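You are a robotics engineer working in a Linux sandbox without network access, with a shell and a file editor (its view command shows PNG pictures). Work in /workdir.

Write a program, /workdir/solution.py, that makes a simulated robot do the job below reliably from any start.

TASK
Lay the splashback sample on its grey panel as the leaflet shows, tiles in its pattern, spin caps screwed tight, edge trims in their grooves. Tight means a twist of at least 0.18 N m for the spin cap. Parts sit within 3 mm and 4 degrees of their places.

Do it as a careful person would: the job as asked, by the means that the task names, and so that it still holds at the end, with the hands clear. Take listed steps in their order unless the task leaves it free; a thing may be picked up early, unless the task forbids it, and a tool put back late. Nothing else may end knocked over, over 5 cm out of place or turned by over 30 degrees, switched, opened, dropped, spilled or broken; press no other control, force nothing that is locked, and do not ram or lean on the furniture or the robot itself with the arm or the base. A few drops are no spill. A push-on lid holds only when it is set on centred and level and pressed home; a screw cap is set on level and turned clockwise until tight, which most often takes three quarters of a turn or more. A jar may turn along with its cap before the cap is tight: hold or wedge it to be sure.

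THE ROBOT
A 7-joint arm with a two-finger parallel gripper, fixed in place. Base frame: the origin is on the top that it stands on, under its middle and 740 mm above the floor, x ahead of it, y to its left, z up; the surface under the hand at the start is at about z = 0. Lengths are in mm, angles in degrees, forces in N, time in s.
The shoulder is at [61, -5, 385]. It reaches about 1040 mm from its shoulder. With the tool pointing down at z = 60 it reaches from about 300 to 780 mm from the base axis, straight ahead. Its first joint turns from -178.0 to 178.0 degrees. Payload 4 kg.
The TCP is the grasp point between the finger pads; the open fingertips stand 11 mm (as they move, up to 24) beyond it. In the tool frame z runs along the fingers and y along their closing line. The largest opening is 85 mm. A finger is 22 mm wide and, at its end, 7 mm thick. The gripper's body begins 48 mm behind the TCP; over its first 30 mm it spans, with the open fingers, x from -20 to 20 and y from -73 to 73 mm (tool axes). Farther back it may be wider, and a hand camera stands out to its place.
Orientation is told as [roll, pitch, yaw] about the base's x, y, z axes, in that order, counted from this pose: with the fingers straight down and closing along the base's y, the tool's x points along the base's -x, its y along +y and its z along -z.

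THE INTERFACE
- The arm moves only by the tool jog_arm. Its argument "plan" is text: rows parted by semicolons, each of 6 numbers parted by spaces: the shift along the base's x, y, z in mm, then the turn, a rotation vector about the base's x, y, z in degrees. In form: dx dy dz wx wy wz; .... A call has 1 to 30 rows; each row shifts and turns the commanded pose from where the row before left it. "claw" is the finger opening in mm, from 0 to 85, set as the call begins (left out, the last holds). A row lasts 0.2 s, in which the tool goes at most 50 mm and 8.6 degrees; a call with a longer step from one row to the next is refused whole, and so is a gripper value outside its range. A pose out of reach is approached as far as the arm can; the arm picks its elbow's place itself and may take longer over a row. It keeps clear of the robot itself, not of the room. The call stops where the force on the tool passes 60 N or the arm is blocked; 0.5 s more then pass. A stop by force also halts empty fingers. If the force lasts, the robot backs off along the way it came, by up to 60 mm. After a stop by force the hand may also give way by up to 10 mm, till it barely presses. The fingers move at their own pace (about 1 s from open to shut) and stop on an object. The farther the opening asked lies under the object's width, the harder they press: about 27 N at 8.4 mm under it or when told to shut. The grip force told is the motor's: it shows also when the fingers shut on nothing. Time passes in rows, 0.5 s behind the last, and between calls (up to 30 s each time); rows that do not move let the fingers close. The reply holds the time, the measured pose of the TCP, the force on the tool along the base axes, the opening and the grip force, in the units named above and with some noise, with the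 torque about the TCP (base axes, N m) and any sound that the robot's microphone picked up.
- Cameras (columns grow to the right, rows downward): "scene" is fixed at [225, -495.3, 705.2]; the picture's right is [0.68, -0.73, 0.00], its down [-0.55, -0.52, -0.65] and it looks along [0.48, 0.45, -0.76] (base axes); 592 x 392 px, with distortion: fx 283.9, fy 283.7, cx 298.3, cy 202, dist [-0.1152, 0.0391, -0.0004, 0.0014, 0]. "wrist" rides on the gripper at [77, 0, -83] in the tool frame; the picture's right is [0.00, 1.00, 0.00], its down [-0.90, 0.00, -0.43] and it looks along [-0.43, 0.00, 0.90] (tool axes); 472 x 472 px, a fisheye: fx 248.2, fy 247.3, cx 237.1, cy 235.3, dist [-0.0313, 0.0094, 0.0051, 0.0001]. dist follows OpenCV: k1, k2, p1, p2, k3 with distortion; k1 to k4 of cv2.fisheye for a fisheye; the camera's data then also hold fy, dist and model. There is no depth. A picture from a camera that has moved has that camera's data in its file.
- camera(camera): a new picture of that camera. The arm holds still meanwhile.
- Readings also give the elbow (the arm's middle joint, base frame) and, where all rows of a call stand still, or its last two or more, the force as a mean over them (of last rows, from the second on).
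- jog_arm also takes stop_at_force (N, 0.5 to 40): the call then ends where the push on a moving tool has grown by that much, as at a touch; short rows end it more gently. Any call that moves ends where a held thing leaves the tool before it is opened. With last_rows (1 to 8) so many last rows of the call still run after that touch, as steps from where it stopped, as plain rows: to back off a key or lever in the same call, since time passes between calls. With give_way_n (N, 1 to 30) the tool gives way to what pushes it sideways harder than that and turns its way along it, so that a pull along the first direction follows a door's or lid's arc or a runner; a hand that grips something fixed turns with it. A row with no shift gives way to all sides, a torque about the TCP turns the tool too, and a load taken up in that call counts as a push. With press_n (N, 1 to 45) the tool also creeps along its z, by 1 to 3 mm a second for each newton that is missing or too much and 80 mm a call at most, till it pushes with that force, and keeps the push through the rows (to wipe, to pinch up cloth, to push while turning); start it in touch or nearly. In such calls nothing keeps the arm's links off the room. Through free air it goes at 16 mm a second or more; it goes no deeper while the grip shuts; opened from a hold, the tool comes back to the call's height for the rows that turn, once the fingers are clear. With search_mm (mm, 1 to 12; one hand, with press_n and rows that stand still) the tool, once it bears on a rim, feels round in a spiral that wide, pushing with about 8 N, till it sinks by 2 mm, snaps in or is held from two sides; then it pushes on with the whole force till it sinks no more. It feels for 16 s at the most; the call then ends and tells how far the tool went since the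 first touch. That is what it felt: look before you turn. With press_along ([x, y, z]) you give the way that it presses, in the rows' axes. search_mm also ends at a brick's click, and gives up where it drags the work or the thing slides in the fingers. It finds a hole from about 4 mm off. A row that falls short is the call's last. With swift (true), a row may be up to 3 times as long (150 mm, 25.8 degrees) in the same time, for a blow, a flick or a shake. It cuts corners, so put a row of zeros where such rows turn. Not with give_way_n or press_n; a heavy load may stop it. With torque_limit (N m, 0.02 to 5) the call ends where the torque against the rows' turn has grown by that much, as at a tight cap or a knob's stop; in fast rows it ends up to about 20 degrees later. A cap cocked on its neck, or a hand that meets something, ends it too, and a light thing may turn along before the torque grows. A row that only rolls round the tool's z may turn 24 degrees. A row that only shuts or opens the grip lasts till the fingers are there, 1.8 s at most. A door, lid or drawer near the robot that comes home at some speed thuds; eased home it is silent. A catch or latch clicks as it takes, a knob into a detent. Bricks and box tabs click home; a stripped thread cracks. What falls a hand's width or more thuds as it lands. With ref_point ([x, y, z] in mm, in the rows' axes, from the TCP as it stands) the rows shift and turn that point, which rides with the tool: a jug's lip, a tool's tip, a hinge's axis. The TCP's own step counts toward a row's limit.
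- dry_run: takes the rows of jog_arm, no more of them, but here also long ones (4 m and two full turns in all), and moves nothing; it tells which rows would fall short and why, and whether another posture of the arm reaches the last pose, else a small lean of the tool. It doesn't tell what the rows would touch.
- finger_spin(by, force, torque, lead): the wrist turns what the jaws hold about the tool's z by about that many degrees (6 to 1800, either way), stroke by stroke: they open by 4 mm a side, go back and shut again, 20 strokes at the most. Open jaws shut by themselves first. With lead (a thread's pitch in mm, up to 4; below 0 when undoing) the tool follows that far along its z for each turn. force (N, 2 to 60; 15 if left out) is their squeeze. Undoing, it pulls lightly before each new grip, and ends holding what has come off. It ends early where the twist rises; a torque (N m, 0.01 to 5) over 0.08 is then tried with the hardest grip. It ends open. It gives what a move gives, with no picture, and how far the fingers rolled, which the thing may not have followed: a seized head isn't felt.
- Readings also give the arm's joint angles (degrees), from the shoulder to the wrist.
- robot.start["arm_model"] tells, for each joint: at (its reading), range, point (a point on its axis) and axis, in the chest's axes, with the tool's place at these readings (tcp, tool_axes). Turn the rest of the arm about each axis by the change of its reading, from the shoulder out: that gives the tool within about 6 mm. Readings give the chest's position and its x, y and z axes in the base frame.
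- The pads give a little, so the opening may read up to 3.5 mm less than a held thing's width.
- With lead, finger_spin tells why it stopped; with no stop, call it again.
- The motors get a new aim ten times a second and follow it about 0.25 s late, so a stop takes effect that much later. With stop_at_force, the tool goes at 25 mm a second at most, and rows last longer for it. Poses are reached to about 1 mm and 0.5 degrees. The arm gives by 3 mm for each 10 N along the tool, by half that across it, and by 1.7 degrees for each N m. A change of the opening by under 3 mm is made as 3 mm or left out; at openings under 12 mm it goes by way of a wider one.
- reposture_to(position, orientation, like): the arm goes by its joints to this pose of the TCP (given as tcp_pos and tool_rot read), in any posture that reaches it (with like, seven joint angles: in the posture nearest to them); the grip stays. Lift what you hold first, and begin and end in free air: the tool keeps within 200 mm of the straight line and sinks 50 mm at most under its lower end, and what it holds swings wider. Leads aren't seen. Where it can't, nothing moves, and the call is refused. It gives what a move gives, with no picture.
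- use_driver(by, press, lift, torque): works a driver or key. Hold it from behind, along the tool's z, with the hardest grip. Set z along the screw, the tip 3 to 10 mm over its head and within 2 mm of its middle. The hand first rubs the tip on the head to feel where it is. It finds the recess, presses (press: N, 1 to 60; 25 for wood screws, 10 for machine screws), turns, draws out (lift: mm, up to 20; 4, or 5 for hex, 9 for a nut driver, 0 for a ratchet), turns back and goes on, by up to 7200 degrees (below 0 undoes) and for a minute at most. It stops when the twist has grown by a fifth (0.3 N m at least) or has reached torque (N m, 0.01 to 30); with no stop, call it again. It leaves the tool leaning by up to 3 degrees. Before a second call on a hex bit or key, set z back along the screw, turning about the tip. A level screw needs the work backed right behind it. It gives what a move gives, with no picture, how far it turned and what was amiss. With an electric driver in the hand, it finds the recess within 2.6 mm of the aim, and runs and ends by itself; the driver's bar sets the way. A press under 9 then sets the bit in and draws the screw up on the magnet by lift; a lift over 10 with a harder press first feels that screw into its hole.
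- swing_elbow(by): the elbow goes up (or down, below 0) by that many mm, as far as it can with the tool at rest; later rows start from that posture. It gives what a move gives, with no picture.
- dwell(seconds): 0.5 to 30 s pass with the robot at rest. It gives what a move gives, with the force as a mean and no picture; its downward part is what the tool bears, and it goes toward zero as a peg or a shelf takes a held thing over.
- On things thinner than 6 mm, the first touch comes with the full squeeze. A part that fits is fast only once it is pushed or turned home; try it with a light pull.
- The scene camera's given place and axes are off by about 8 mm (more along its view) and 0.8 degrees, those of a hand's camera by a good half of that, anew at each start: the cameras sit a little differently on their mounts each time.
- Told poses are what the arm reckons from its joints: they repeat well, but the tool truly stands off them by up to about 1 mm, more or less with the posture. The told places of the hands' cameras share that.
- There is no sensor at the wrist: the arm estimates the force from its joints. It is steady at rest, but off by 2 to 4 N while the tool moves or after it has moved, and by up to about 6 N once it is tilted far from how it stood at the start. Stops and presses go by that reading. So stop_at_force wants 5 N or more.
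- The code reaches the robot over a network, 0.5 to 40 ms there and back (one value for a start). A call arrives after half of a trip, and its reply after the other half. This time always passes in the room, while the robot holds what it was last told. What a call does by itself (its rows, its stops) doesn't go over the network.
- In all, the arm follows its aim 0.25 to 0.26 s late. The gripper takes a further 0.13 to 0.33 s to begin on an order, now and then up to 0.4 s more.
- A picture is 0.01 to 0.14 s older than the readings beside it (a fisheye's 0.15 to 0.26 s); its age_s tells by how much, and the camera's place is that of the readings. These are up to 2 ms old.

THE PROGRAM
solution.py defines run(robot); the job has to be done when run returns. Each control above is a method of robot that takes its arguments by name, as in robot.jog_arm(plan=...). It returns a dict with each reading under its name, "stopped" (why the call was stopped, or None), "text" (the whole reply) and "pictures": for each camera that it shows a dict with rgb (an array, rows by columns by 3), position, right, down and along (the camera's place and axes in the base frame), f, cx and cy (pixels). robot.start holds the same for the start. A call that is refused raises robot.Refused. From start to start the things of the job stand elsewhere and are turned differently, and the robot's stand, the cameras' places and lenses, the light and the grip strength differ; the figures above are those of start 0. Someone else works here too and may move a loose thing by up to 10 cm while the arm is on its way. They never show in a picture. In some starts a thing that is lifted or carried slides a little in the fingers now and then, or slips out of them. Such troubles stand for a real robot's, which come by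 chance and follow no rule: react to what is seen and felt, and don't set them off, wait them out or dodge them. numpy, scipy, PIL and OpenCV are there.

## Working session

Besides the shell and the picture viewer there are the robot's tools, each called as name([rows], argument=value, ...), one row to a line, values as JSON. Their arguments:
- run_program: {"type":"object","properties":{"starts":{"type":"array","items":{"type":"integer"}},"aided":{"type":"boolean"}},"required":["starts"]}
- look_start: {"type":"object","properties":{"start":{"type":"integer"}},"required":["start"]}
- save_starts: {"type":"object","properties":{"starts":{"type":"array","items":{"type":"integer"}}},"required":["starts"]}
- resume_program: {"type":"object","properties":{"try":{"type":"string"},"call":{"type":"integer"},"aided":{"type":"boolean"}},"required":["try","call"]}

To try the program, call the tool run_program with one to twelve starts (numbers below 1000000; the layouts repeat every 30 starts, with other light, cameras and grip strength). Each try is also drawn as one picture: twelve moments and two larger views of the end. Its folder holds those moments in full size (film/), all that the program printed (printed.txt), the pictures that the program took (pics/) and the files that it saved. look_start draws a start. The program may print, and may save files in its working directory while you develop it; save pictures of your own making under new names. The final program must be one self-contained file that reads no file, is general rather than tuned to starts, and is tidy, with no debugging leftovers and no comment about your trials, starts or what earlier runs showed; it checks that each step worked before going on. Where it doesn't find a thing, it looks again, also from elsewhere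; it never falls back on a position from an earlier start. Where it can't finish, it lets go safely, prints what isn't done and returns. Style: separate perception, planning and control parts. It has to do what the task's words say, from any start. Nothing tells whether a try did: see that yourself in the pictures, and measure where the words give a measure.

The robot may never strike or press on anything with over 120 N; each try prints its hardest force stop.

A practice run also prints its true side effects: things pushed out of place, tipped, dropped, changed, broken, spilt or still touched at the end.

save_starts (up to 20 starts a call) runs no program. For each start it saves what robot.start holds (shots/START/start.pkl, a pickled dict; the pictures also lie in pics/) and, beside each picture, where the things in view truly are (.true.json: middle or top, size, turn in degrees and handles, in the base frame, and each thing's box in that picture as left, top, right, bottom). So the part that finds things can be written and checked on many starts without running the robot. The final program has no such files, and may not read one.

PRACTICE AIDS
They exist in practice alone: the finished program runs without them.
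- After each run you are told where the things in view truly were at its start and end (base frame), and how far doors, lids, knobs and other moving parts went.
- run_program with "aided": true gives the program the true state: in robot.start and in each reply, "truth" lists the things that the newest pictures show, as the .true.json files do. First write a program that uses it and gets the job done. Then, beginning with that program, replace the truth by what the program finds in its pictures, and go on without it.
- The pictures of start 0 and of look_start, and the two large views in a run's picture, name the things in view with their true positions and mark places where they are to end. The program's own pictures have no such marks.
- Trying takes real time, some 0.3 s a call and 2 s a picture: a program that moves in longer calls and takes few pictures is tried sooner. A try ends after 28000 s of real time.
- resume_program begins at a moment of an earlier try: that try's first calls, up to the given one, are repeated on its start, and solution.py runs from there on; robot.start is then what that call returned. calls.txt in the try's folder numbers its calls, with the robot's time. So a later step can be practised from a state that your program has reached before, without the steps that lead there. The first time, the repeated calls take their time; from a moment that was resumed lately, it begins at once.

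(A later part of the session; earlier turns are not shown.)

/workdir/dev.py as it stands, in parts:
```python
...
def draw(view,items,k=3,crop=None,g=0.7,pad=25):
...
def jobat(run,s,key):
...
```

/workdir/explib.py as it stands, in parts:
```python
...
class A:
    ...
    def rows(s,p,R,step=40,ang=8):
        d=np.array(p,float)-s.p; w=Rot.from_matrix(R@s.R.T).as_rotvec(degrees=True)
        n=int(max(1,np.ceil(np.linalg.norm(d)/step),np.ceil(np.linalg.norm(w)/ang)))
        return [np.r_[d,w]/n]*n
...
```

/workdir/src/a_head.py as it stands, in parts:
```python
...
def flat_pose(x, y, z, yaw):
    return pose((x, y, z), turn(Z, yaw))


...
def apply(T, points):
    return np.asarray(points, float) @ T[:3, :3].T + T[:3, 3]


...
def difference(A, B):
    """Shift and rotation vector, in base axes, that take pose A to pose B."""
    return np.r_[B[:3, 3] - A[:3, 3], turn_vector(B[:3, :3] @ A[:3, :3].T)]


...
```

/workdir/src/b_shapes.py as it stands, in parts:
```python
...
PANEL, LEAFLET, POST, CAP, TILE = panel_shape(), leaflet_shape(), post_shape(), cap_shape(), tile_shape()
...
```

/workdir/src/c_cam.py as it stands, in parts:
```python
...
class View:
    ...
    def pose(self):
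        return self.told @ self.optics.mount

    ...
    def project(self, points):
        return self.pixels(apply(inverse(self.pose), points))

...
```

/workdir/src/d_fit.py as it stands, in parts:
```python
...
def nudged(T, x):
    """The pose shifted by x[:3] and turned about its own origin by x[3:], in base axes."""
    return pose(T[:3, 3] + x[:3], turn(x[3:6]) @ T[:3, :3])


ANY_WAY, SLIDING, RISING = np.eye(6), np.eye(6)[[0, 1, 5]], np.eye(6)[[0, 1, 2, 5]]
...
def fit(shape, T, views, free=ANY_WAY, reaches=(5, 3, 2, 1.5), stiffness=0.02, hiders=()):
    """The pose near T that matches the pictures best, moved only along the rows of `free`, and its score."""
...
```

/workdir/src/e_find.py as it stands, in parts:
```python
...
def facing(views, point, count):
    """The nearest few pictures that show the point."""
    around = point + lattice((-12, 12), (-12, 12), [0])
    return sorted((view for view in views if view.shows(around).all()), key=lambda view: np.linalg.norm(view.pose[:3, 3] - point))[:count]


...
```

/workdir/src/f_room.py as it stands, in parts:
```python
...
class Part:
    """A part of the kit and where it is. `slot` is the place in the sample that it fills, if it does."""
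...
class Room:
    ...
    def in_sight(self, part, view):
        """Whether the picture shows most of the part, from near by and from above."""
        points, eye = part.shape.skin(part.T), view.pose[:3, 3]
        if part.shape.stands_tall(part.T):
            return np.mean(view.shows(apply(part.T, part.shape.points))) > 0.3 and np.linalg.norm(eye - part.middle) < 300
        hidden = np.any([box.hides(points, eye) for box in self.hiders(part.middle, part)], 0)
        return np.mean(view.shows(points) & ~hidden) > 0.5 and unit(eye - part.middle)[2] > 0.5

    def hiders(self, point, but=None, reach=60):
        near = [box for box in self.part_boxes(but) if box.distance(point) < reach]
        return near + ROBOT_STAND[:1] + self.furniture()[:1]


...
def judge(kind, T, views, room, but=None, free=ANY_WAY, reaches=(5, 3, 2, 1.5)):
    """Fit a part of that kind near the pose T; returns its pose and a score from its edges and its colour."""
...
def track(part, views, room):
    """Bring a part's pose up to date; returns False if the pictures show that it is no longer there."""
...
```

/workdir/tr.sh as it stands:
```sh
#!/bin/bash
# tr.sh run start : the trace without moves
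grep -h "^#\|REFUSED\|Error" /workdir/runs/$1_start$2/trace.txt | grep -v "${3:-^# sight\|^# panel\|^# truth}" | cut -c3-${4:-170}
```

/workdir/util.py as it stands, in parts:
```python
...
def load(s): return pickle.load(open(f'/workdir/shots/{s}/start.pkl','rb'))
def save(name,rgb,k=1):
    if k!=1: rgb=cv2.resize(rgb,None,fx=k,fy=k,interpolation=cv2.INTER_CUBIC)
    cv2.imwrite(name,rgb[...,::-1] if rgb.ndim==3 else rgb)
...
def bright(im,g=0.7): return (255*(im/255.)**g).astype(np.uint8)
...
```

View /workdir/runs/014_start6/film.png

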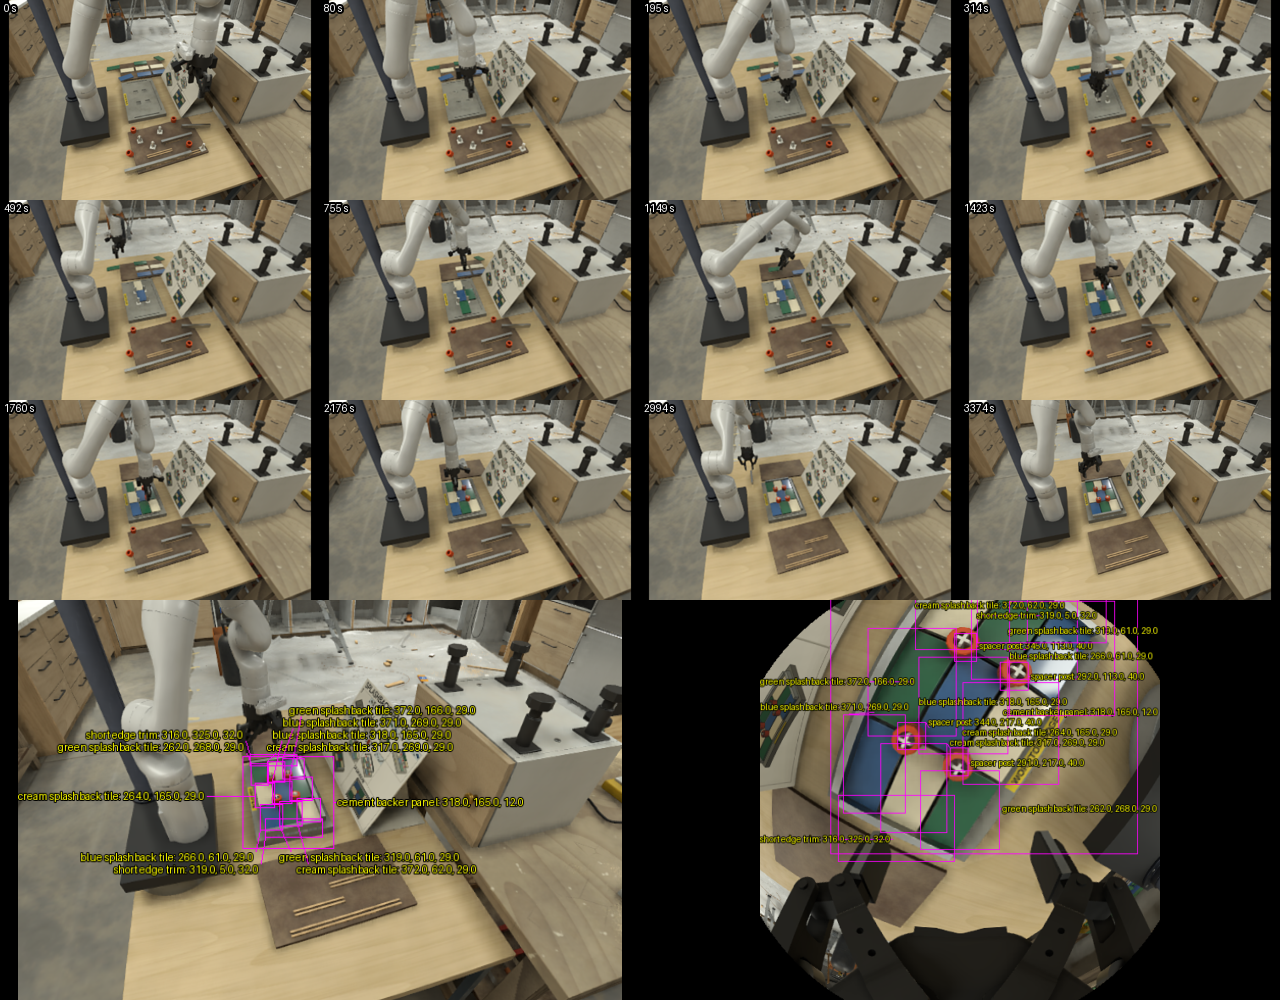

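```bash
cd /workdir && for s in 23 6 59 27 26 0; do echo $s $(stat -c '%w %y' runs/014_start$s/trace.txt | cut -c12-19,47-55) $(ls runs/014_start$s/pics/*.png | wc -l) $(stat -c '%y' $(ls runs/014_start$s/pics/*.png | sed -n '1p;$p') | cut -c12-19); done; ls runs/014_start6; du -sh runs; df -h /workdir | tail -1; ./tr.sh 014 6 | awk '/far left cap/{f=1} f' | grep -v "^stroke" | head -120 | cut -c1-150
```

```text
23 01:47:47 02:06:48 151 00:00:00 00:00:00
6 01:47:49 02:57:23 364 00:00:00 00:00:00
59 01:47:49 02:15:39 186 00:00:00 00:00:00
27 01:47:49 02:39:21 284 00:00:00 00:00:00
26 01:48:00 02:22:08 256 00:00:00 00:00:00
0 01:48:00 02:24:30 234 00:00:00 00:00:00
calls.txt
film
film.png
log.pkl
pics
printed.txt
solution.py
trace.txt
2.5G	runs
/dev/vda        252G  4.0G   78G   5% /
===== far left cap 875
===== far left cap 884
plan 0.84 slot 0.00 0.00 27.30
pick cap [446.05 -61.67  21.25] 0.00 0.50 [-0.42 -0.19  0.   -0.    0.    1.03] None
inserted 16.44 False [ -0.01   0.34 -16.44  -0.25  -0.16  -0.1 ]
RESULT far left cap 0.40 [-0.1  -0.81 13.6  -3.17  2.52  1.16] [342.9  216.33  59.82] None
===== far left cap 920
cap 0.34 [ 1.43 -0.87 12.27]
cap 0.34 [-0.39 -0.27  8.92]
cap 0.34 [-0.7   0.03  6.31]
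cap 0.39 [1.74 0.2  7.99]
cap 0.43 [0.55 0.36 6.07]
cap 0.42 [ 0.18 -0.24  5.99]
cap 0.42 [-0.48  0.06  2.96]
cap 0.44 [0.66 0.2  2.06]
cap 0.43 [-0.53 -0.07  1.31]
===== far right cap 1008
plan 1.44 slot 0.00 0.00 27.30
pick cap [ 467.39 -227.5    21.25] 0.00 0.50 [ 1.96 -2.5  -0.    0.    0.   -0.41] None
inserted 17.79 False [  1.39  -1.23 -17.79   0.13   0.07   0.28]
RESULT far right cap 0.40 [-0.48 -0.31 13.85  0.38  2.04 -1.36] [344.37 112.89  60.1 ] None
===== far right cap 1045
cap 0.39 [ 0.55 -1.28 14.01]
cap 0.38 [-0.09  0.39  9.13]
cap 0.44 [ 0.74 -0.13  9.53]
cap 0.45 [ 0.39 -0.14  9.42]
cap 0.46 [0.22 0.03 8.79]
TROUBLE the cap does not go down
===== far right cap 1086
===== far right cap 1104
cap 0.46 [0.65 0.91 8.72]
cap 0.40 [-0.43  0.01  5.16]
cap 0.47 [ 0.89 -0.02  3.56]
cap 0.43 [-0.84 -0.07  1.32]
===== near left cap 1151
plan 5.58 slot 20.00 20.00 27.30
pick cap [232.37 -77.59  24.95] 2.54 0.67 [ 2.09 -0.47  3.71  0.39  2.51 -1.6 ] None
inserted 15.31 False [  0.18   1.11 -15.31   0.17   0.11   0.4 ]
RESULT near left cap 0.39 [ 0.12  0.89 13.11  0.96 -0.73 -2.24] [290.54 215.7   59.36] None
===== near left cap 1187
cap 0.40 [-0.25 -0.61 12.06]
cap 0.46 [-0.61  1.81 12.91]
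cap 0.43 [-0.1  -0.08 12.95]
cap 0.36 [ 0.92 -1.69 10.39]
cap 0.39 [-0.23  0.67  7.71]
cap 0.43 [-0.35  0.92  5.74]
cap 0.43 [-0.16  0.34  2.96]
cap 0.40 [ 0.14 -0.67  1.21]
===== near right cap 1269
plan 6.76 slot 20.28 20.00 27.30
pick cap [ 194.02 -202.22   18.4 ] 22.16 0.46 [-0.22 -0.66  0.69  0.04 -0.99 -3.14] None
inserted 13.25 False [ -0.01  -0.7  -13.25  -0.05   0.18   0.25]
RESULT near right cap 0.32 [-4.51 -0.71 12.37 -2.51 11.05 -4.43] [291.18 114.58  58.38] None
===== near right cap 1307
plan 3.92 slot 15.07 10.00 27.30
pick cap [291.67 112.29  59.4 ] 1.16 0.37 [  1.07  -4.43   0.78 -10.1   -2.66  -0.56] None
pick cap [291.78 112.35  59.95] 1.27 0.44 [ 0.27 -0.14  0.56 -0.9  -0.73  0.34] None
inserted 13.68 False [  0.6    0.48 -13.68   0.08  -0.13   0.11]
RESULT near right cap 0.37 [-0.81  0.17 14.54  0.28  2.84  1.43] [291.5  112.74  60.78] None
===== near right cap 1346
cap 0.42 [-0.22  0.05 13.6 ]
cap 0.37 [ 0.4  -1.47 10.78]
cap 0.36 [-0.21  0.16 10.38]
cap 0.40 [0.09 0.2  8.69]
cap 0.38 [-0.02  0.26  4.78]
cap 0.39 [-0.11 -0.24  2.41]
cap 0.41 [ 0.01 -0.94 -0.67]
===== long trim 1432
plan 4.25 slot 0.00 0.00 12
pick long trim [ 310.02 -279.27   21.5 ] 0.00 0.86 [-0.65  0.2   0.   -0.    0.   -0.11] None
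inserted -2.02 False [ 0.18 -1.1   2.02  0.09 -0.06  0.92]
RESULT long trim 0.72 [-0.34  0.08  0.   -0.   -0.   -0.12] [403.47 164.96  31.5 ] None
===== long trim 1473
===== left trim 1473
plan 2.31 slot 0.00 0.00 12
pick short trim [ 422.58 -181.24   21.5 ] 0.00 0.80 [-0.6  -0.65 -1.    0.    0.   -0.05] T[423.0, -181.0, 23.0] y3 t0
inserted -1.71 False [-0.48  0.48  1.71  0.22  0.46  0.61]
RESULT left trim 0.59 [ 0.49 -0.8   0.    0.    0.   -0.09] [315.45 324.26  31.5 ] T[316.0, 325.0, 32.0] y0 t0
===== left trim 1512
===== right trim 1512
plan 24.15 park 44.00 46.00 12
TROUBLE the short trim is no longer where it was
===== right trim 1525
===== right trim 1535
plan 4.57 slot 2.73 10.00 12
pick short trim [ 542.25 -134.02   21.5 ] 0.00 0.75 [ 1.37  0.14 -1.16  0.06 -7.54 -0.09] T[544.0, -134.0, 21.0] y173 t7
pick short trim [ 541.56 -134.07   21.5 ] 0.00 0.72 [-0.69 -0.04  0.    0.    0.   -0.03] T[544.0, -134.0, 21.0] y173 t7
TROUBLE the short trim cannot be put down as it is held
===== right trim 1558
put down short trim [152.51 447.11  12.5 ] T[152.0, 441.0, 34.0] y-90 t8
===== right trim 1599
TROUBLE no short trim was found that can be taken
===== right trim 1599
===== right trim 1617
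plan 4.05 slot 8.75 10.00 12
pick short trim [140.75 442.57  14.7 ] 5.17 0.50 [0. 0. 0. 0. 0. 0.] T[152.0, 441.0, 12.0] y-90 t0
TROUBLE the fingers did not shut on the short trim
===== right trim 1628
===== right trim 1637
plan 22.54 park 20.00 70.00 25.00
pick short trim [133.34 440.07   6.  ] 90.00 0.54 [ 0.19 -0.47  0.   -0.   -0.   -0.17] T[133.0, 441.0, 6.0] y-90 t90
put down short trim [428.42 441.13  87.  ] T[428.0, 442.0, 106.0] y-116 t90
===== right trim 1665
plan 10.84 slot 80.00 10.00 12
pick short trim [430.15 437.66  87.  ] 90.00 0.54 [ 1.8  -3.47  0.    0.    0.   -0.28] T[429.0, 443.0, 87.0] y88 t90
inserted -0.50 False [ 0.2  -0.77  0.5   0.41 -0.07  0.77]
RESULT right trim 0.56 [0.38 0.48 0.   0.   0.   0.14] [318.25   4.23  31.5 ] T[319.0, 5.0, 32.0] y1 t0
===== right trim 1709
===== end 1709
OUT near right tile [ 2.51 -0.45 -4.59 -1.25 -1.43  0.77]
===== near right tile 1718
TROUBLE no tile was found that can be taken
===== near right tile 1718
===== near right tile 1736
TROUBLE no tile was found that can be taken
===== near right tile 1736
===== near right tile 1754
TROUBLE no tile was found that can be taken
===== near right tile 1754
===== near right tile 1772
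```

```bash
cd /workdir && grep -A14 "^# ===== far left tile 365" runs/014_start23/trace.txt | cut -c1-230; grep "^# pick\|^# calib" runs/014_start23/trace.txt | cut -c1-150; grep "^# calib" runs/014_start*/trace.txt
```

```text
# ===== far left tile 365
# plan 6.22 slot 0.00 0.00 50
   366 jog_ 598.1 [369.5, -104.8, 96.2] [0.2, -0.1, -137.7] F [0.2, -0.3, -0.3] M -0.06 g 85.2 0.0  {'claw': 85.0}   
   367 repo 600.6 [585.6, 30.7, 110.7] [-0.2, -0.2, -87.4] F [-2.0, -1.6, -0.2] M 0.05 g 85.2 0.0 [2, 50, -2, 89, 2, 41, 88]   
   pic 83
   370 repo 604.3 [561.8, 126.3, 84.8] [-0.1, -0.3, -42.7] F [-0.8, -1.4, 0.5] M -0.08 g 85.2 0.1 [14, 52, 0, 92, 0, 37, 123]   
   pic 84
# pick blue [582.33 106.72  13.02] 0.96 0.77 [ 0.03 -0.3  -0.98  0.96  0.01  0.22] T[582.0, 107.0, 14.0] y-43 t0
   373 jog_ 606.7 [561.6, 126.4, 84.5] [-0.1, -0.3, -42.8] F [-1.0, -1.7, 0.5] M -0.08 g 72.4 0.1  {'claw': 72.0}   
   374 jog_ 607.5 [561.5, 124.8, 83.9] [0.5, 0.7, -42.3] F [-0.2, -0.9, 0.7] M 0.01 g 72.4 0.1    
   375 jog_ 610.1 [561.1, 124.5, 34.3] [0.5, 0.7, -42.3] F [-0.1, -1.3, 1.5] M 0.07 g 72.4 0.1  {'stop_at_force': 9.0}  
   376 jog_ 612.2 [563.8, 123.5, 42.8] [0.8, 0.3, -42.6] F [-2.6, -2.8, 15.1] M 0.02 g 0.0 23.1  {'claw': 0.0}   
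# TROUBLE the fingers did not shut on the tile
# ===== far left tile 376
   377 jog_ 613.9 [563.7, 123.5, 43.3] [0.8, 0.3, -42.6] F [0.3, -0.9, 0.7] M 0.0 g 10.0 0.2  {'claw': 10.0}   
# calibrate 0.71 [ 0.65  2.68  0.18  0.45  0.25 -0.05] [359.74 -40.83  24.  ] -137.46
# pick post [ 285.82 -400.34   30.5 ] 0.00 0.60 [-0.53 -0.36  0.   -0.    0.    0.29] T[286.0, -400.0, 31.0] y39 t0
# pick post [ 134.73 -264.19   30.5 ] 0.00 0.59 [-0.57  0.63 -0.    0.    0.    0.07] T[135.0, -265.0, 31.0] y-138 t0
# pick post [  99.97 -228.     30.5 ] 0.00 0.56 [-0.57  0.5  -0.    0.    0.    0.34] T[100.0, -228.0, 31.0] y-116 t0
# pick post [  50.51 -171.01   30.5 ] 0.00 0.67 [0. 0. 0. 0. 0. 0.] T[50.0, -171.0, 31.0] y-11 t0
# pick blue [498.39 183.52  12.85] 0.54 0.79 [-0.24 -0.13 -1.15  0.43  0.33 -0.21] T[499.0, 183.0, 14.0] y-43 t0
# pick cream [535.29 271.63  13.22] 0.78 0.67 [-0.35 -0.07 -0.78 -0.36 -0.69  0.04] T[536.0, 271.0, 14.0] y-35 t0
# pick green [587.95 359.83  14.  ] 0.00 0.81 [-0.14 -0.3   0.   -0.   -0.    0.14] T[588.0, 359.0, 14.0] y151 t0
# pick green [693.93 229.42  14.  ] 0.00 0.71 [-0.17 -0.19 -0.    0.    0.   -0.1 ] T[694.0, 229.0, 14.0] y-43 t0
# pick blue [582.33 106.72  13.02] 0.96 0.77 [ 0.03 -0.3  -0.98  0.96  0.01  0.22] T[582.0, 107.0, 14.0] y-43 t0
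# pick blue [664.91  31.15  12.11] 4.67 0.79 [-0.78  0.91 -1.87  2.95 -3.62 -0.3 ] T[665.0, 31.0, 14.0] y-43 t0
# pick blue [664.85  31.18  11.9 ] 1.36 0.78 [-0.5   0.68 -2.1   1.19 -0.67 -0.1 ] T[665.0, 31.0, 14.0] y-43 t0
# pick cream [750.64  47.38  13.2 ] 0.33 0.90 [-0.35 -0.1  -0.8  -0.22 -0.25  0.07] T[751.0, 47.0, 14.0] y-34 t0
# pick cream [638.08 168.29  14.  ] 0.00 0.88 [-0.79 -1.59 -0.    0.   -0.   -0.28] T[638.0, 168.0, 14.0] y-43 t0
runs/014_start0/trace.txt:# calibrate 0.70 [ 3.   -2.21 -0.26  0.06  0.23  0.22] [260.11 118.45  24.  ] -80.51
runs/014_start23/trace.txt:# calibrate 0.71 [ 0.65  2.68  0.18  0.45  0.25 -0.05] [359.74 -40.83  24.  ] -137.46
runs/014_start26/trace.txt:# calibrate 0.72 [ 0.97 -0.23 -0.65  0.11  0.11  0.2 ] [360.36  42.36  24.  ] -43.11
runs/014_start27/trace.txt:# calibrate 0.74 [-0.42  1.41  6.65  0.07  0.3   0.38] [332.71 169.33  24.  ] -44.69
runs/014_start59/trace.txt:# calibrate 0.73 [ 2.58  3.06  1.2   0.4  -0.22 -0.11] [425.14  89.62  24.  ] -44.57
runs/014_start6/trace.txt:# calibrate 0.72 [ 0.5   3.34 -0.08 -0.26  0.09 -0.05] [316.43 164.18  24.  ] -89.49
```

```bash
cd /workdir; ./tr.sh 014 59 '^# panel\|^# truth\|^# sight 0.[5-9]' | awk '/middle centre tile/{f=1} f' | head -75 | cut -c1-140
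```

```text
===== middle centre tile 200
plan 1.95 slot 0.00 0.00 50
pick blue [256.66 272.41  12.41] 0.32 0.66 [-0.9  -0.51 -1.59  0.14 -0.29  0.21] T[257.0, 274.0, 14.0] y45 t0
inserted 9.60 True [ 0.22 -0.07 -9.6  -0.18 -0.15  0.29]
inserted 2.24 True [-0.23 -0.12 -2.34  0.07 -0.1   0.5 ]
inserted 1.81 True [-0.58  0.67 -2.21  0.05  0.1  -0.27]
inserted 4.01 False [ 0.49 -0.09 -4.01 -0.02 -0.24 -0.05]
inserted 3.70 False [-0.63 -0.5  -3.7   0.1  -0.1  -0.01]
inserted 3.99 False [-0.03  0.31 -3.99 -0.03 -0.02  0.07]
TROUBLE the middle centre tile does not go in
===== middle centre tile 293
put down blue [ 394.58 -217.97   13.33] T[395.0, -219.0, 34.0] y-75 t10
===== middle centre tile 332
plan 1.46 slot 0.00 0.00 50
pick blue [ 395.29 -218.62    5.  ] 0.00 0.63 [ 0.18  0.2  -0.   -0.    0.   -0.1 ] T[395.0, -218.0, 5.0] y-75 t0
inserted -0.15 False [-0.48 -0.46  0.15 -0.05  0.2   0.02]
RESULT middle centre tile 0.58 [-0.2   0.61  0.   -0.   -0.    0.01] [425.71  90.29  29.  ] T[425.0, 91.0, 29.0] y-45 t0
===== middle centre tile 366
===== middle left tile 366
plan 1.90 slot 0.00 0.00 50
pick cream [198.65 331.41  14.  ] 0.00 0.71 [-0.14 -0.21  0.    0.   -0.   -0.03] T[198.0, 332.0, 14.0] y45 t0
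inserted -0.56 False [ 0.6  -0.72  0.56  0.16  0.15  0.2 ]
RESULT middle left tile 0.72 [ 0.17 -0.04 -0.22  0.7  -0.96 -0.07] [351.18 162.4   28.78] T[351.0, 163.0, 29.0] y-45 t0
===== middle left tile 401
===== middle right tile 401
plan 1.93 slot 0.00 0.00 50
pick green [140.05 389.95  14.  ] 0.00 0.68 [ 0.23 -0.84  0.    0.   -0.    0.03] T[139.0, 391.0, 14.0] y45 t0
inserted -0.04 False [-0.39 -0.19  0.04  0.26 -0.01  0.06]
RESULT middle right tile 0.60 [ 1.3   0.69  0.    0.   -0.   -0.11] [500.03  16.84  29.  ] T[500.0, 17.0, 29.0] y-45 t0
===== middle right tile 438
nudge 0 [1.25 1.35] 0.00
RESULT middle right tile 0.56 [-0.52  0.95  0.94  1.4  -1.07  0.11] [498.94  17.87  29.94] T[499.0, 19.0, 29.0] y-45 t0
===== far centre tile 453
plan 6.65 slot 7.75 0.00 50
pick green [242.45 533.87  12.35] 7.94 0.73 [-1.68 -1.97  2.84 -0.45 -0.11  0.2 ] T[242.0, 534.0, 13.0] y-151 t9
inserted 0.87 False [-0.08 -0.64 -0.77 -0.02  0.05 -0.06]
RESULT far centre tile 0.65 [ 0.01  0.59  0.   -0.   -0.   -0.47] [463.77 128.34  29.  ] T[463.0, 129.0, 29.0] y135 t0
===== far centre tile 489
nudge 1 [1.   0.17] 0.00
RESULT far centre tile 0.60 [ 0.05 -0.13  0.   -0.    0.   -0.29] [463.34 127.91  29.  ] T[463.0, 129.0, 29.0] y135 t0
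===== far left tile 503
plan 7.26 slot 4.01 0.00 50
pick blue [337.96 353.48  11.89] 0.87 0.74 [ 0.88  0.14 -2.25 -1.71 -4.1  -0.18] T[337.0, 353.0, 14.0] y45 t0
pick blue [338.23 353.84  11.59] 0.70 0.68 [ 0.25  0.36 -0.3   0.01  0.22  0.04] T[337.0, 353.0, 14.0] y45 t0
sight 0.48 [-0.02  0.28 -0.17 -0.01 -0.06 -0.01]
sight 0.47 [-0.09  0.14 -0.1   0.    0.03 -0.13]
inserted -0.78 False [ 0.18 -0.39  0.68 -0.04 -0.12 -0.19]
RESULT far left tile 0.75 [-1.43 -0.03  0.   -0.   -0.    0.07] [388.27 201.98  29.  ] T[388.0, 203.0, 29.0] y-45 t0
===== far left tile 541
nudge 0 [1.4  1.46] 0.00
RESULT far left tile 0.51 [-1.48 -0.15  0.02  3.12 -0.09 -0.46] [387.99 201.35  29.01] T[388.0, 202.0, 29.0] y-45 t0
nudge 0 [1.68 1.28] 0.00
RESULT far left tile 0.80 [ 1.11 -0.38  0.    0.   -0.   -0.54] [389.55 199.93  29.  ] T[389.0, 201.0, 29.0] y-45 t0
===== far right tile 568
plan 1.81 park 0.00 0.00 50
pick cream [278.49 411.14  14.  ] 0.00 0.74 [-0.42 -0.53  0.    0.   -0.    0.03] T[278.0, 412.0, 14.0] y45 t0
put down cream [252.88 383.06  14.  ] T[251.0, 384.0, 35.0] y120 t0
===== far right tile 597
plan 5.69 park 10.00 10.00 50
TROUBLE there is no clear way
===== far right tile 603
===== far right tile 613
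plan 5.34 park 9.68 10.00 50
TROUBLE there is no clear way
===== far right tile 619
===== far right tile 628
plan 6.42 park 19.60 20.00 50
pick cream [118.96 252.34  14.  ] 0.00 0.85 [-1.02  0.94  1.59 -0.43  0.13 -0.17] T[118.0, 252.0, 14.0] y45 t0
put down cream [146.51 347.43  14.  ] T[146.0, 347.0, 34.0] y30 t0
===== far right tile 656
plan 1.55 park 0.00 0.00 50
pick cream [252.22 383.68  14.  ] 0.00 0.71 [ 0.33 -0.47  0.    0.   -0.   -0.3 ] T[251.0, 384.0, 14.0] y120 t0
TROUBLE the part slipped out of the fingers
===== far right tile 671
===== far right tile 680
```

```bash
cd /workdir && ./tr.sh 014 27 '^# panel\|^# truth\|^# sight\|^# stroke' | awk '/near centre tile/{f=1} f' | head -120 | cut -c1-140
```

```text
===== near centre tile 466
plan 8.08 slot 0.00 0.00 50
pick cream [ 47.1  323.58  13.35] 0.56 0.76 [ 0.95 -0.   -0.65 -0.27  0.49 -0.02] T[47.0, 323.0, 14.0] y45 t0
inserted 0.28 False [-0.14  0.47  0.02 -0.03 -0.12  0.01]
RESULT near centre tile 0.69 [ 0.4  -0.63 -0.25 -2.05  0.44  0.06] [294.5  129.85  28.75] T[294.0, 130.0, 29.0] y-45 t0
===== near centre tile 503
TROUBLE no tile was found that can be taken
===== near centre tile 503
===== near centre tile 521
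===== near left tile 521
plan 9.54 slot 6.34 0.00 50
pick green [-98.62 405.74  10.19] 4.94 0.70 [ 0.64 -0.64 -0.42  1.98 -0.35  0.21] T[-98.0, 405.0, 10.0] y-9 t5
inserted -0.74 False [ 0.09 -0.61  0.54  0.04 -0.07 -0.19]
RESULT near left tile 0.74 [-0.67 -0.46 -0.77 -0.41 -1.55 -0.11] [219.21 203.85  28.23] T[220.0, 203.0, 29.0] y-44 t0
===== near left tile 557
===== near right tile 557
plan 7.83 slot 10.00 10.00 50
pick blue [105.44 264.68  12.66] 1.15 0.81 [ 0.9   0.37 -1.34  0.72 -0.89 -0.04] T[106.0, 264.0, 14.0] y45 t0
TROUBLE there is no clear way
===== near right tile 571
put down blue [162.31 435.78  14.  ] T[162.0, 435.0, 34.0] y-15 t0
===== near right tile 609
plan 4.96 slot 0.00 0.00 50
pick blue [162.06 435.96  12.91] 0.14 0.74 [-0.19 -0.29 -1.09 -0.08  0.12 -0.08] T[162.0, 436.0, 14.0] y-15 t0
inserted -0.37 False [-0.36  0.02  0.67  0.03  0.18 -0.1 ]
RESULT near right tile 0.70 [ 0.53 -0.35  0.57 -2.78 -1.37 -0.85] [369.17  56.95  29.56] T[369.0, 57.0, 29.0] y-45 t0
===== near right tile 642
TROUBLE no tile was found that can be taken
===== near right tile 642
OUT far left tile [ 3.27 -4.04  5.54  6.95 -2.41 -0.64]
===== far left tile 660
plan 5.12 slot 4.07 0.00 50
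pick blue [298.2  274.06  38.93] 4.83 0.60 [ 1.94 -1.18  1.36 -4.69  6.39  0.43] T[296.0, 278.0, 29.0] y-44 t0
pick blue [298.16 274.71  36.83] 2.04 0.51 [-0.01  1.07 -2.11  4.78 -0.35  0.39] T[296.0, 278.0, 29.0] y-44 t0
TROUBLE the fingers did not shut on the tile
===== far left tile 674
===== far left tile 692
TROUBLE no tile was found that can be taken
===== far left tile 692
===== far left tile 710
plan 7.43 slot 3.50 10.00 50
pick blue [297.08 274.7   37.71] 7.20 0.31 [ 1.17  1.21  4.09  1.66 -3.49 -1.84] T[300.0, 283.0, 29.0] y-44 t0
TROUBLE the tile is no longer where it was
===== far left tile 720
===== far left tile 738
nudge 1 [4.97 5.75] 21.09
RESULT far left tile 0.52 [ 0.46  0.92  0.    0.    0.   -0.03] [296.54 280.44  29.  ] T[300.0, 283.0, 29.0] y-45 t0
nudge 1 [0.95 0.89] 0.00
RESULT far left tile 0.56 [ 0.68  2.88  0.    0.   -0.    0.15] [298.35 281.91  29.  ] T[299.0, 281.0, 29.0] y-45 t0
nudge 1 [2.75 3.01] 0.00
RESULT far left tile 0.66 [ 0.92 -1.29  0.    0.    0.   -0.13] [295.55 278.8   29.  ] T[296.0, 278.0, 29.0] y-44 t0
===== near right tile 787
nudge 0 [0.38 1.26] 0.00
RESULT near right tile 0.80 [-0.64 -0.04 -0.85 -1.1  -0.4  -0.43] [368.72  57.94  28.15] T[368.0, 58.0, 29.0] y-45 t0
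===== far left cap 804
===== far left cap 813
plan 0.96 slot 0.00 0.00 27.30
pick cap [483.09 -66.34  21.25] 0.00 0.45 [ 1.14 -1.05  0.    0.    0.   -0.55] None
inserted 12.48 False [  0.52   0.48 -12.48   0.14   0.05  -0.  ]
RESULT far left cap 0.35 [-0.13 -1.17 12.35 -0.95  2.66  1.41] [314.41 225.05  58.59] None
===== far left cap 851
cap 0.46 [ 1.37  0.07 13.9 ]
cap 0.33 [-0.52  0.41  9.36]
cap 0.37 [0.63 0.28 7.03]
cap 0.41 [1.07 0.57 5.3 ]
cap 0.39 [0.59 0.5  3.08]
cap 0.33 [0.81 0.67 4.52]
cap 0.36 [-0.1  -0.37  4.2 ]
cap 0.35 [ 0.31 -0.15  4.91]
TROUBLE the cap does not go down
===== far left cap 937
===== far left cap 955
plan 1.07 slot 0.00 0.00 27.30
pick cap [516.99 -17.46  21.25] 0.00 0.47 [ 1.09 -0.29 -0.   -0.    0.    0.47] None
inserted 27.21 False [  0.4    0.69 -27.21  -0.15  -0.2    0.03]
inserted 27.12 False [ -0.07   0.63 -27.32   0.34  -0.07  -0.07]
inserted 29.30 True [ -0.18   0.32 -29.3   -0.53   0.    -0.27]
inserted 27.50 True [  0.26   0.01 -27.5   -0.14  -0.02   0.02]
inserted 24.49 False [ -0.74  -0.6  -24.49   0.06  -0.03  -0.2 ]
inserted 24.58 False [  0.5   -0.34 -24.58   0.29  -0.2    0.17]
TROUBLE the far left cap does not go in
===== far left cap 1046
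put down cap [197.99 435.93  24.9 ] None
===== far left cap 1083
plan 2.24 slot 0.00 0.00 27.30
pick cap [726.55  58.24  23.64] 2.20 0.47 [-1.56  1.17  2.4   2.09  0.7   0.17] None
inserted 29.01 False [  0.28  -0.52 -29.01  -0.03  -0.03  -0.01]
inserted 29.13 False [  0.39   0.37 -29.13   0.08   0.16  -0.14]
inserted 28.85 False [ -0.46   0.42 -29.05   0.06  -0.36   0.07]
inserted 28.81 False [  0.47  -0.5  -28.81   0.18  -0.16  -0.07]
inserted 29.94 False [ -0.08  -0.8  -30.04  -0.06   0.05   0.3 ]
inserted 30.14 False [ -0.27  -0.46 -30.14   0.14  -0.03  -0.09]
TROUBLE the far left cap does not go in
===== far left cap 1170
put down cap [127.05 435.75  21.25] None
OUT far left tile [ 1.44 -4.48  6.43  6.15 -8.44 -1.41]
===== far left tile 1209
plan 10.37 slot 6.43 10.00 50
pick blue [295.25 276.94  36.15] 3.84 0.43 [ 0.74 -0.42  0.73  0.76  6.57  1.32] T[296.0, 279.0, 29.0] y-44 t0
pick blue [294.93 277.19  37.  ] 4.76 0.49 [-0.23  0.27  0.86  0.21 -0.97  0.  ] T[296.0, 279.0, 29.0] y-44 t0
TROUBLE the fingers did not shut on the tile
===== far left tile 1224
===== far left tile 1242
plan 11.33 park 6.88 10.00 50
pick blue [293.72 277.11  29.  ] 0.00 0.45 [-1.61 -0.1  -5.62  0.95  9.98  1.53] T[296.0, 279.0, 29.0] y-44 t0
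TROUBLE the tile cannot be taken as planned
===== far left tile 1250
===== far left tile 1268
plan 9.07 slot 18.40 20.00 50
pick blue [295.57 276.85  37.47] 4.43 0.57 [-0.6   2.03 -0.07 -3.42  0.42  0.54] T[296.0, 279.0, 29.0] y-44 t0
pick blue [295.3  277.28  38.72] 7.37 0.60 [ 0.02  0.52  1.27  1.04 -3.31  0.32] T[296.0, 279.0, 29.0] y-44 t0
TROUBLE the fingers did not shut on the tile
===== far left tile 1282
===== far left tile 1300
plan 4.86 slot 3.55 0.00 50
pick blue [298.58 274.29  39.71] 5.19 0.62 [ 2.36 -1.12  1.26 -4.43  6.18  0.35] T[296.0, 279.0, 29.0] y-44 t0
pick blue [298.47 275.37  36.25] 3.29 0.46 [-0.16  1.51 -3.47  5.02  0.67  0.84] T[296.0, 279.0, 29.0] y-44 t0
TROUBLE the fingers did not shut on the tile
GIVING UP too many tries
```

```bash
cd /workdir && grep "^# stroke\|^# cap\|^# ===" runs/014_start6/trace.txt | awk '/far left cap/{f=1} f' | sed 's/# stroke //; s/\[.*, \(.*\)\]/\1/' | awk '/^#/{print ""; printf "%s :: ", $0; next} {printf "(%s %s) ",$1,$2}' | head -44 | cut -c1-150;  grep "^# stroke\|^# cap" runs/014_start27/trace.txt | sed 's/# stroke //; s/\[.*, \(.*\)\]/\1/' | awk '/^#/{print ""; printf "%s :: ", $0; next} {printf "(%s %s) ",$1,$2}' | cut -c1-150
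```

```text
# ===== far left cap 875 :: 
# ===== far left cap 884 :: 
# ===== far left cap 920 :: 
# cap 0.34 [ 1.43 -0.87 12.27] :: (120.00 -0.17) (120.00 0.06) (95.00 -0.05) 
# cap 0.34 [-0.39 -0.27  8.92] :: (120.00 -0.06) (108.60 -0.07) 
# cap 0.34 [-0.7   0.03  6.31] :: (15.70 -0.01) 
# cap 0.39 [1.74 0.2  7.99] :: (120.00 0.06) (120.00 0.02) (120.00 -0.07) 
# cap 0.43 [0.55 0.36 6.07] :: (46.30 0.02) 
# cap 0.42 [ 0.18 -0.24  5.99] :: (120.00 0.09) (120.00 -0.13) 
# cap 0.42 [-0.48  0.06  2.96] :: (120.00 -0.05) (100.10 -0.18) 
# cap 0.44 [0.66 0.2  2.06] :: (5.70 -0.41) 
# cap 0.43 [-0.53 -0.07  1.31] :: 
# ===== far right cap 1008 :: 
# ===== far right cap 1045 :: 
# cap 0.39 [ 0.55 -1.28 14.01] :: (120.00 -0.02) (120.00 0.04) (120.00 0.0) 
# cap 0.38 [-0.09  0.39  9.13] :: (54.30 0.08) 
# cap 0.44 [ 0.74 -0.13  9.53] :: (62.10 -0.06) 
# cap 0.45 [ 0.39 -0.14  9.42] :: (120.00 0.11) 
# cap 0.46 [0.22 0.03 8.79] :: 
# ===== far right cap 1086 :: 
# ===== far right cap 1104 :: 
# cap 0.46 [0.65 0.91 8.72] :: (120.00 0.01) (120.00 0.05) (120.00 0.0) 
# cap 0.40 [-0.43  0.01  5.16] :: (120.00 -0.05) (120.00 0.09) (120.00 -0.02) 
# cap 0.47 [ 0.89 -0.02  3.56] :: (120.00 0.06) (7.90 -0.16) 
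# cap 0.43 [-0.84 -0.07  1.32] :: 
# ===== near left cap 1151 :: 
# ===== near left cap 1187 :: 
# cap 0.40 [-0.25 -0.61 12.06] :: (87.40 0.11) 
# cap 0.46 [-0.61  1.81 12.91] :: (34.70 -0.06) 
# cap 0.43 [-0.1  -0.08 12.95] :: (120.00 -0.02) 
# cap 0.36 [ 0.92 -1.69 10.39] :: (120.00 -0.07) (120.00 -0.09) (120.00 0.09) 
# cap 0.39 [-0.23  0.67  7.71] :: (120.00 0.05) (120.00 -0.02) (120.00 0.13) 
# cap 0.43 [-0.35  0.92  5.74] :: (120.00 0.14) (120.00 0.07) (120.00 0.07) 
# cap 0.43 [-0.16  0.34  2.96] :: (120.00 0.23) (6.10 -0.24) 
# cap 0.40 [ 0.14 -0.67  1.21] :: 
# ===== near right cap 1269 :: 
# ===== near right cap 1307 :: 
# ===== near right cap 1346 :: 
# cap 0.42 [-0.22  0.05 13.6 ] :: (120.00 0.11) (120.00 0.02) (31.00 -0.04) 
# cap 0.37 [ 0.4  -1.47 10.78] :: (63.10 0.14) 
# cap 0.36 [-0.21  0.16 10.38] :: (120.00 0.05) (120.00 0.11) 
# cap 0.40 [0.09 0.2  8.69] :: (120.00 -0.04) (120.00 0.21) (120.00 0.17) 
# cap 0.38 [-0.02  0.26  4.78] :: (120.00 -0.04) (120.00 0.13) (22.10 0.11) 

# cap 0.46 [ 1.37  0.07 13.9 ] :: (120.00 0.09) (120.00 0.18) (120.00 0.17) 
# cap 0.33 [-0.52  0.41  9.36] :: (120.00 0.11) (120.00 -0.02) (120.00 0.08) 
# cap 0.37 [0.63 0.28 7.03] :: (120.00 0.02) (120.00 0.09) (120.00 0.1) 
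# cap 0.41 [1.07 0.57 5.3 ] :: (120.00 0.06) (120.00 0.01) (120.00 0.0) 
# cap 0.39 [0.59 0.5  3.08] :: (19.00 -0.15) 
# cap 0.33 [0.81 0.67 4.52] :: (2.40 -0.22) 
# cap 0.36 [-0.1  -0.37  4.2 ] :: (26.50 0.12) 
# cap 0.35 [ 0.31 -0.15  4.91] :: 
```

```bash
cd /workdir && cat > t1.py <<'EOF'
from dev import *
job=jobat('014',6,1008); room=job.room
ids=[i for i,l in enumerate(job.log) if 884<l['call']<=1012]
p=[p for p in room.parts if p.slot and p.kind=='cap'][0]
T=room.panel@p.slot.local
print(ids)
sel=[ids[0],ids[1],ids[6],ids[7],ids[8],ids[-3],ids[-2]]
ims=[]
for i in sel:
    v=job.view(i); TT=T if i>ids[1] else pose((446.05,-61.67,9))
    c=v.project(apply(TT,(0,0,18))); im=cv2.copyMakeBorder(bright(v.rgb.astype(np.uint8),0.7),60,60,60,60,0)[int(c[1])+15:int(c[1])+105,int(c[0])+15:int(c[0])+105]
    ims.append(cv2.resize(im,(405,405),interpolation=cv2.INTER_CUBIC))
ims.append(draw(job.view(sel[-2]),[(CAP,T)],5,81)[:405,:405]); ims[-1]=cv2.resize(ims[-1],(405,405))
save('v/a.png',np.vstack([np.hstack(ims[:4]),np.hstack(ims[4:])]))
EOF
python3 t1.py
```

```text
[190, 191, 192, 193, 194, 195, 196, 197, 198, 199, 200, 201, 202, 203, 204, 205, 206]
```

View /workdir/v/a.png

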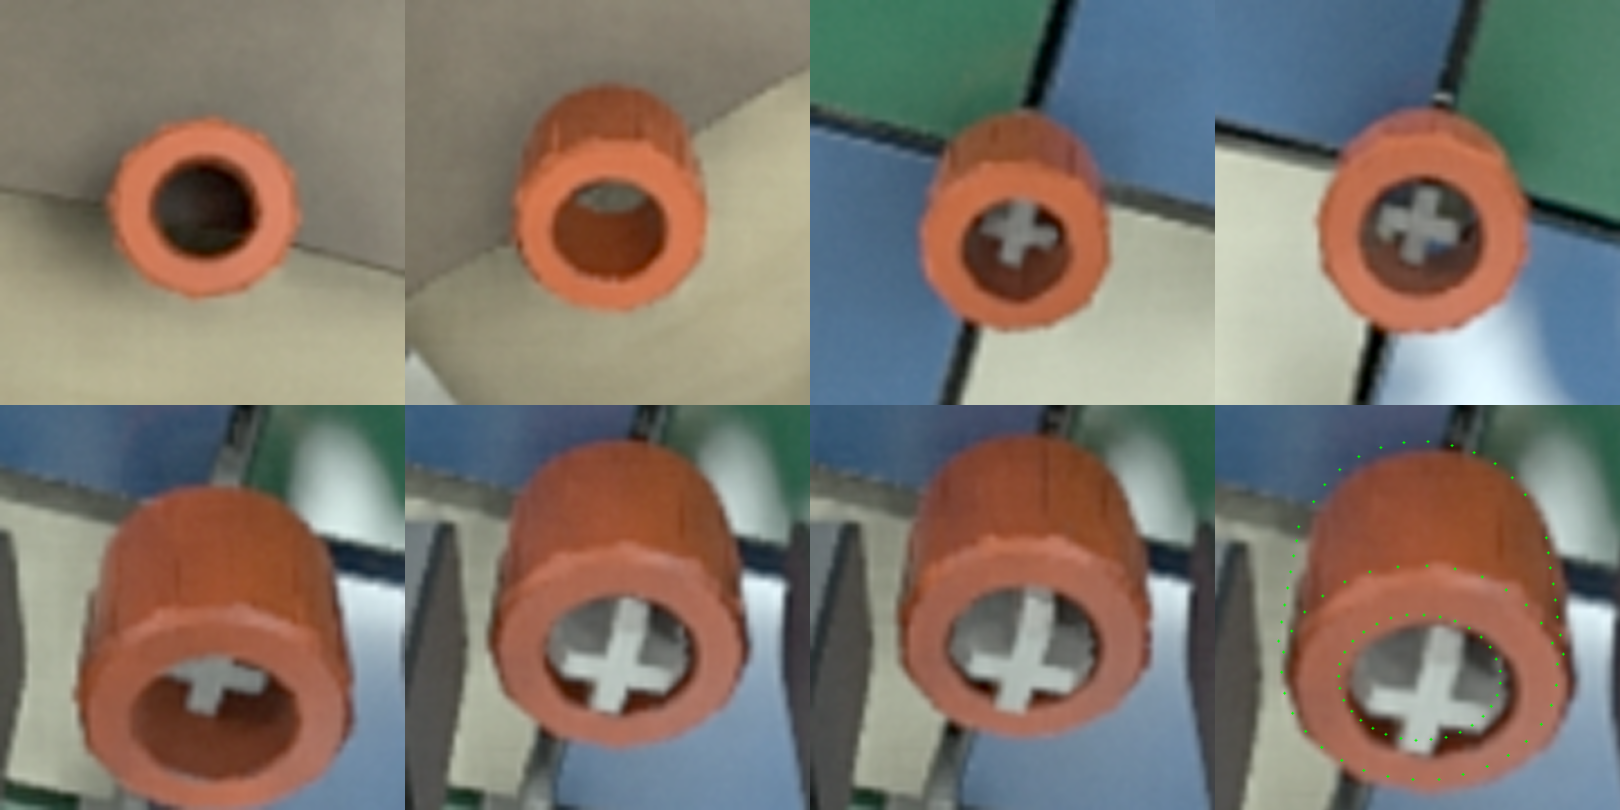

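```bash
cd /workdir && cat > t1.py <<'EOF'
from dev import *
job=jobat('014',27,660); room=job.room
sl=[s for s in job.slots if s.name=='far left tile'][0]
ids=[i for i,l in enumerate(job.log) if 648<l['call']<=670]
p=min(room.parts,key=lambda p:np.linalg.norm(p.T[:3,3]-(room.panel@sl.local)[:3,3]))
print(ids,p.T[:3,3])
ids=ids[-6:]
ims=[draw(job.view(i),[(TILE,p.T)],3,150) for i in ids]
save('v/a.png',np.vstack([np.hstack(ims[:3]),np.hstack(ims[3:6])]))
T=room.panel@sl.local
for i in ids: print(i,room.in_sight(p,job.view(i)),fit(TILE,T,[job.view(i)],SLIDING,hiders=room.hiders(p.middle,p,110))[1],judge('blue',T,[job.view(i)],room,p,SLIDING)[1],judge('blue',p.T,[job.view(i)],room,p)[1])
EOF
python3 t1.py
```

```text
[148, 149, 150, 151, 152, 153, 154] [296.06 274.87  32.59]
149 True 0.4436093033554107 0.4436092972755432 0.839778482913971
150 True 0.7234153441291395 0.7234153151512146 0.4195028841495514
151 True 0.3946786868983637 0.39467868208885193 0.6283572912216187
152 True 0.6972585074124826 0.6972585320472717 0.7268387675285339
153 True 0.6070753173210687 0.6070753335952759 0.5902112722396851
154 True 0.6065140973391839 0.6065140962600708 0.6272552609443665
```

View /workdir/v/a.png

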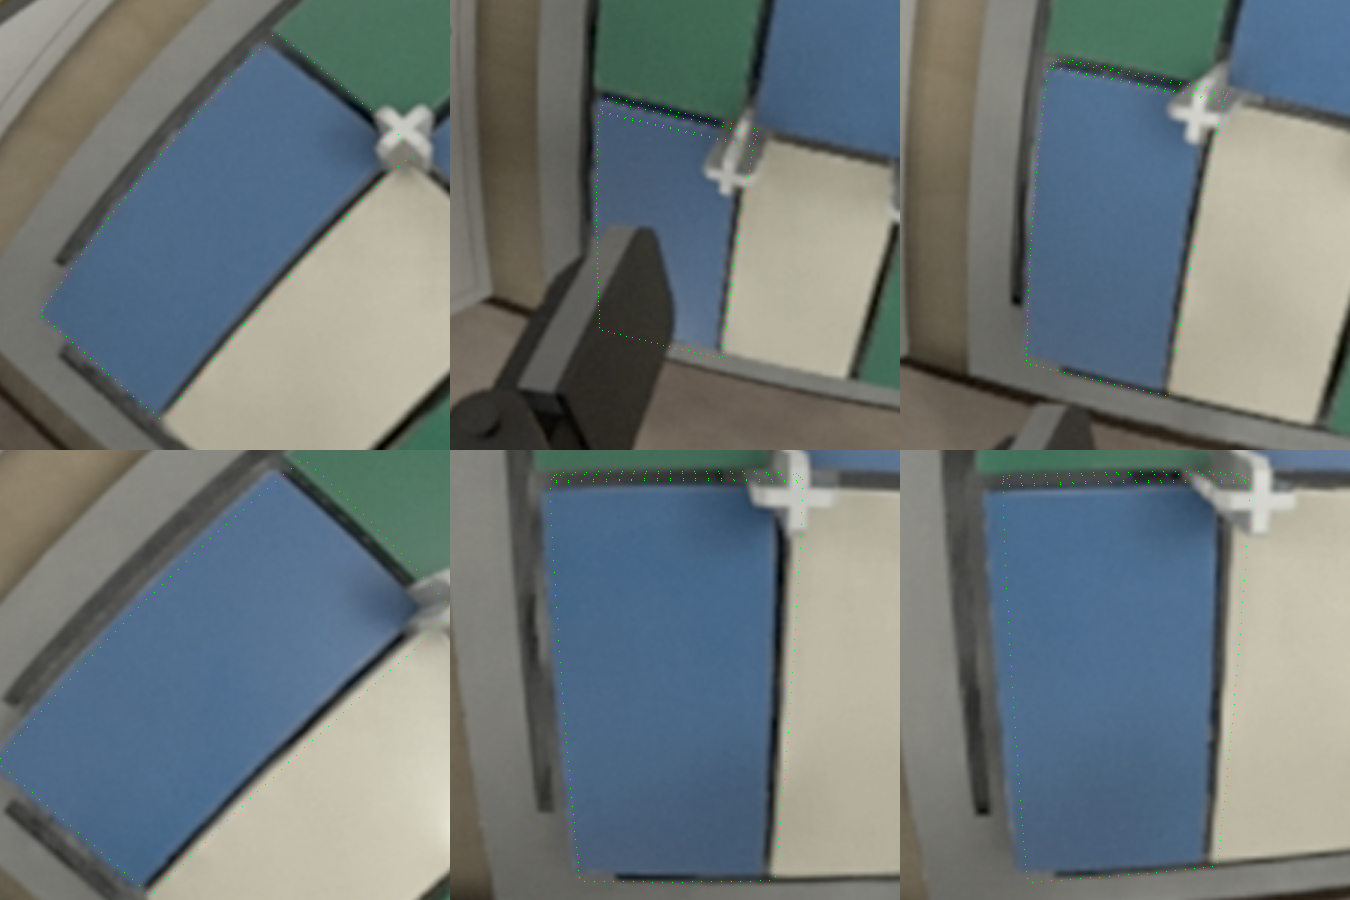

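```bash
cd /workdir && cat > tt.py <<'EOF'
# tile tracking regression on aided logs
from dev import *
import sys
rng=np.random.default_rng(0); rows=[]
for s in (27,59,23,26,0,6):
    R=pickle.load(open(f'runs/014_start{s}/log.pkl','rb')); keys=sorted(k for k in R['snaps'] if isinstance(k,int))
    job=jobat('014',s,keys[0]); room=job.room; L=job.log; n=0
    for i in range(20,len(L)-1,5):
        if L[i]['state']['finger_gap']<80 or L[i+1]['state']['finger_gap']<80 or not L[i]['truth']: continue
        V=[job.view(i),job.view(i+1)]; room.parts=[]
        for t in L[i]['truth']:
            if 'tile' in t['name'] and t['tilt']<1: room.parts.append(Part(t['name'].split()[0],flat_pose(*t['centre'][:2],t['centre'][2]-5,t['yaw']),0.5))
            if 'post' in t['name'] and t['tilt']<1: room.parts.append(Part('post',flat_pose(*t['centre'][:2],t['centre'][2]-21.5,t['yaw']),0.5))
        if any(p.kind=='cap' for p in jobat('014',s,max(k for k in keys if k<=L[i]['call'])).room.parts if p.slot): break
        for p in [p for p in room.parts if p.shape is TILE]:
            T0=p.T
            if np.linalg.norm(V[1].pose[:3,3]-p.middle)>260: continue
            for views in (V[1:],V):
                if not all(room.in_sight(p,v) and len(facing([v],p.middle,1)) for v in views): continue
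                p.T=nudged(T0,rng.normal(size=6)*[1.5,1.5,1,1,1,1]); p.score=0; ok=track(p,views,room); d=difference(T0,p.T); d[:3]=p.middle-apply(T0,TILE.middle)
                rows.append((s,i,len(views),T0[2,3]>20,ok,p.score,np.hypot(*d[:2]),d[2],np.hypot(*d[3:5]))); p.T=T0
r=np.array(rows,float)
for nv in (1,2):
  for on in (0,1):
    m=r[(r[:,2]==nv)&(r[:,3]==on)]; u=m[m[:,5]>0]
    print('views',nv,'panel',on,len(m),'lost',int((m[:,4]==0).sum()),'kept',len(m)-len(u),'score %.2f'%u[:,5].mean(),'xy>2: %d'%(u[:,6]>2).sum(),'|z|>1: %d  >3: %d'%((abs(u[:,7])>1).sum(),(abs(u[:,7])>3).sum()),'tilt>1: %d >4: %d'%((u[:,8]>1).sum(),(u[:,8]>4).sum()),'mean xy %.2f'%u[:,6].mean())
if len(sys.argv)>1: print(r[(r[:,4]==0)|((r[:,5]>0)&((r[:,6]>2.5)|(abs(r[:,7])>2)))])
EOF
time python3 tt.py
```

```text
bash:  4924 Killed                     python3 tt.py

real	1m14.855s
user	0m22.046s
sys	0m16.382s
```

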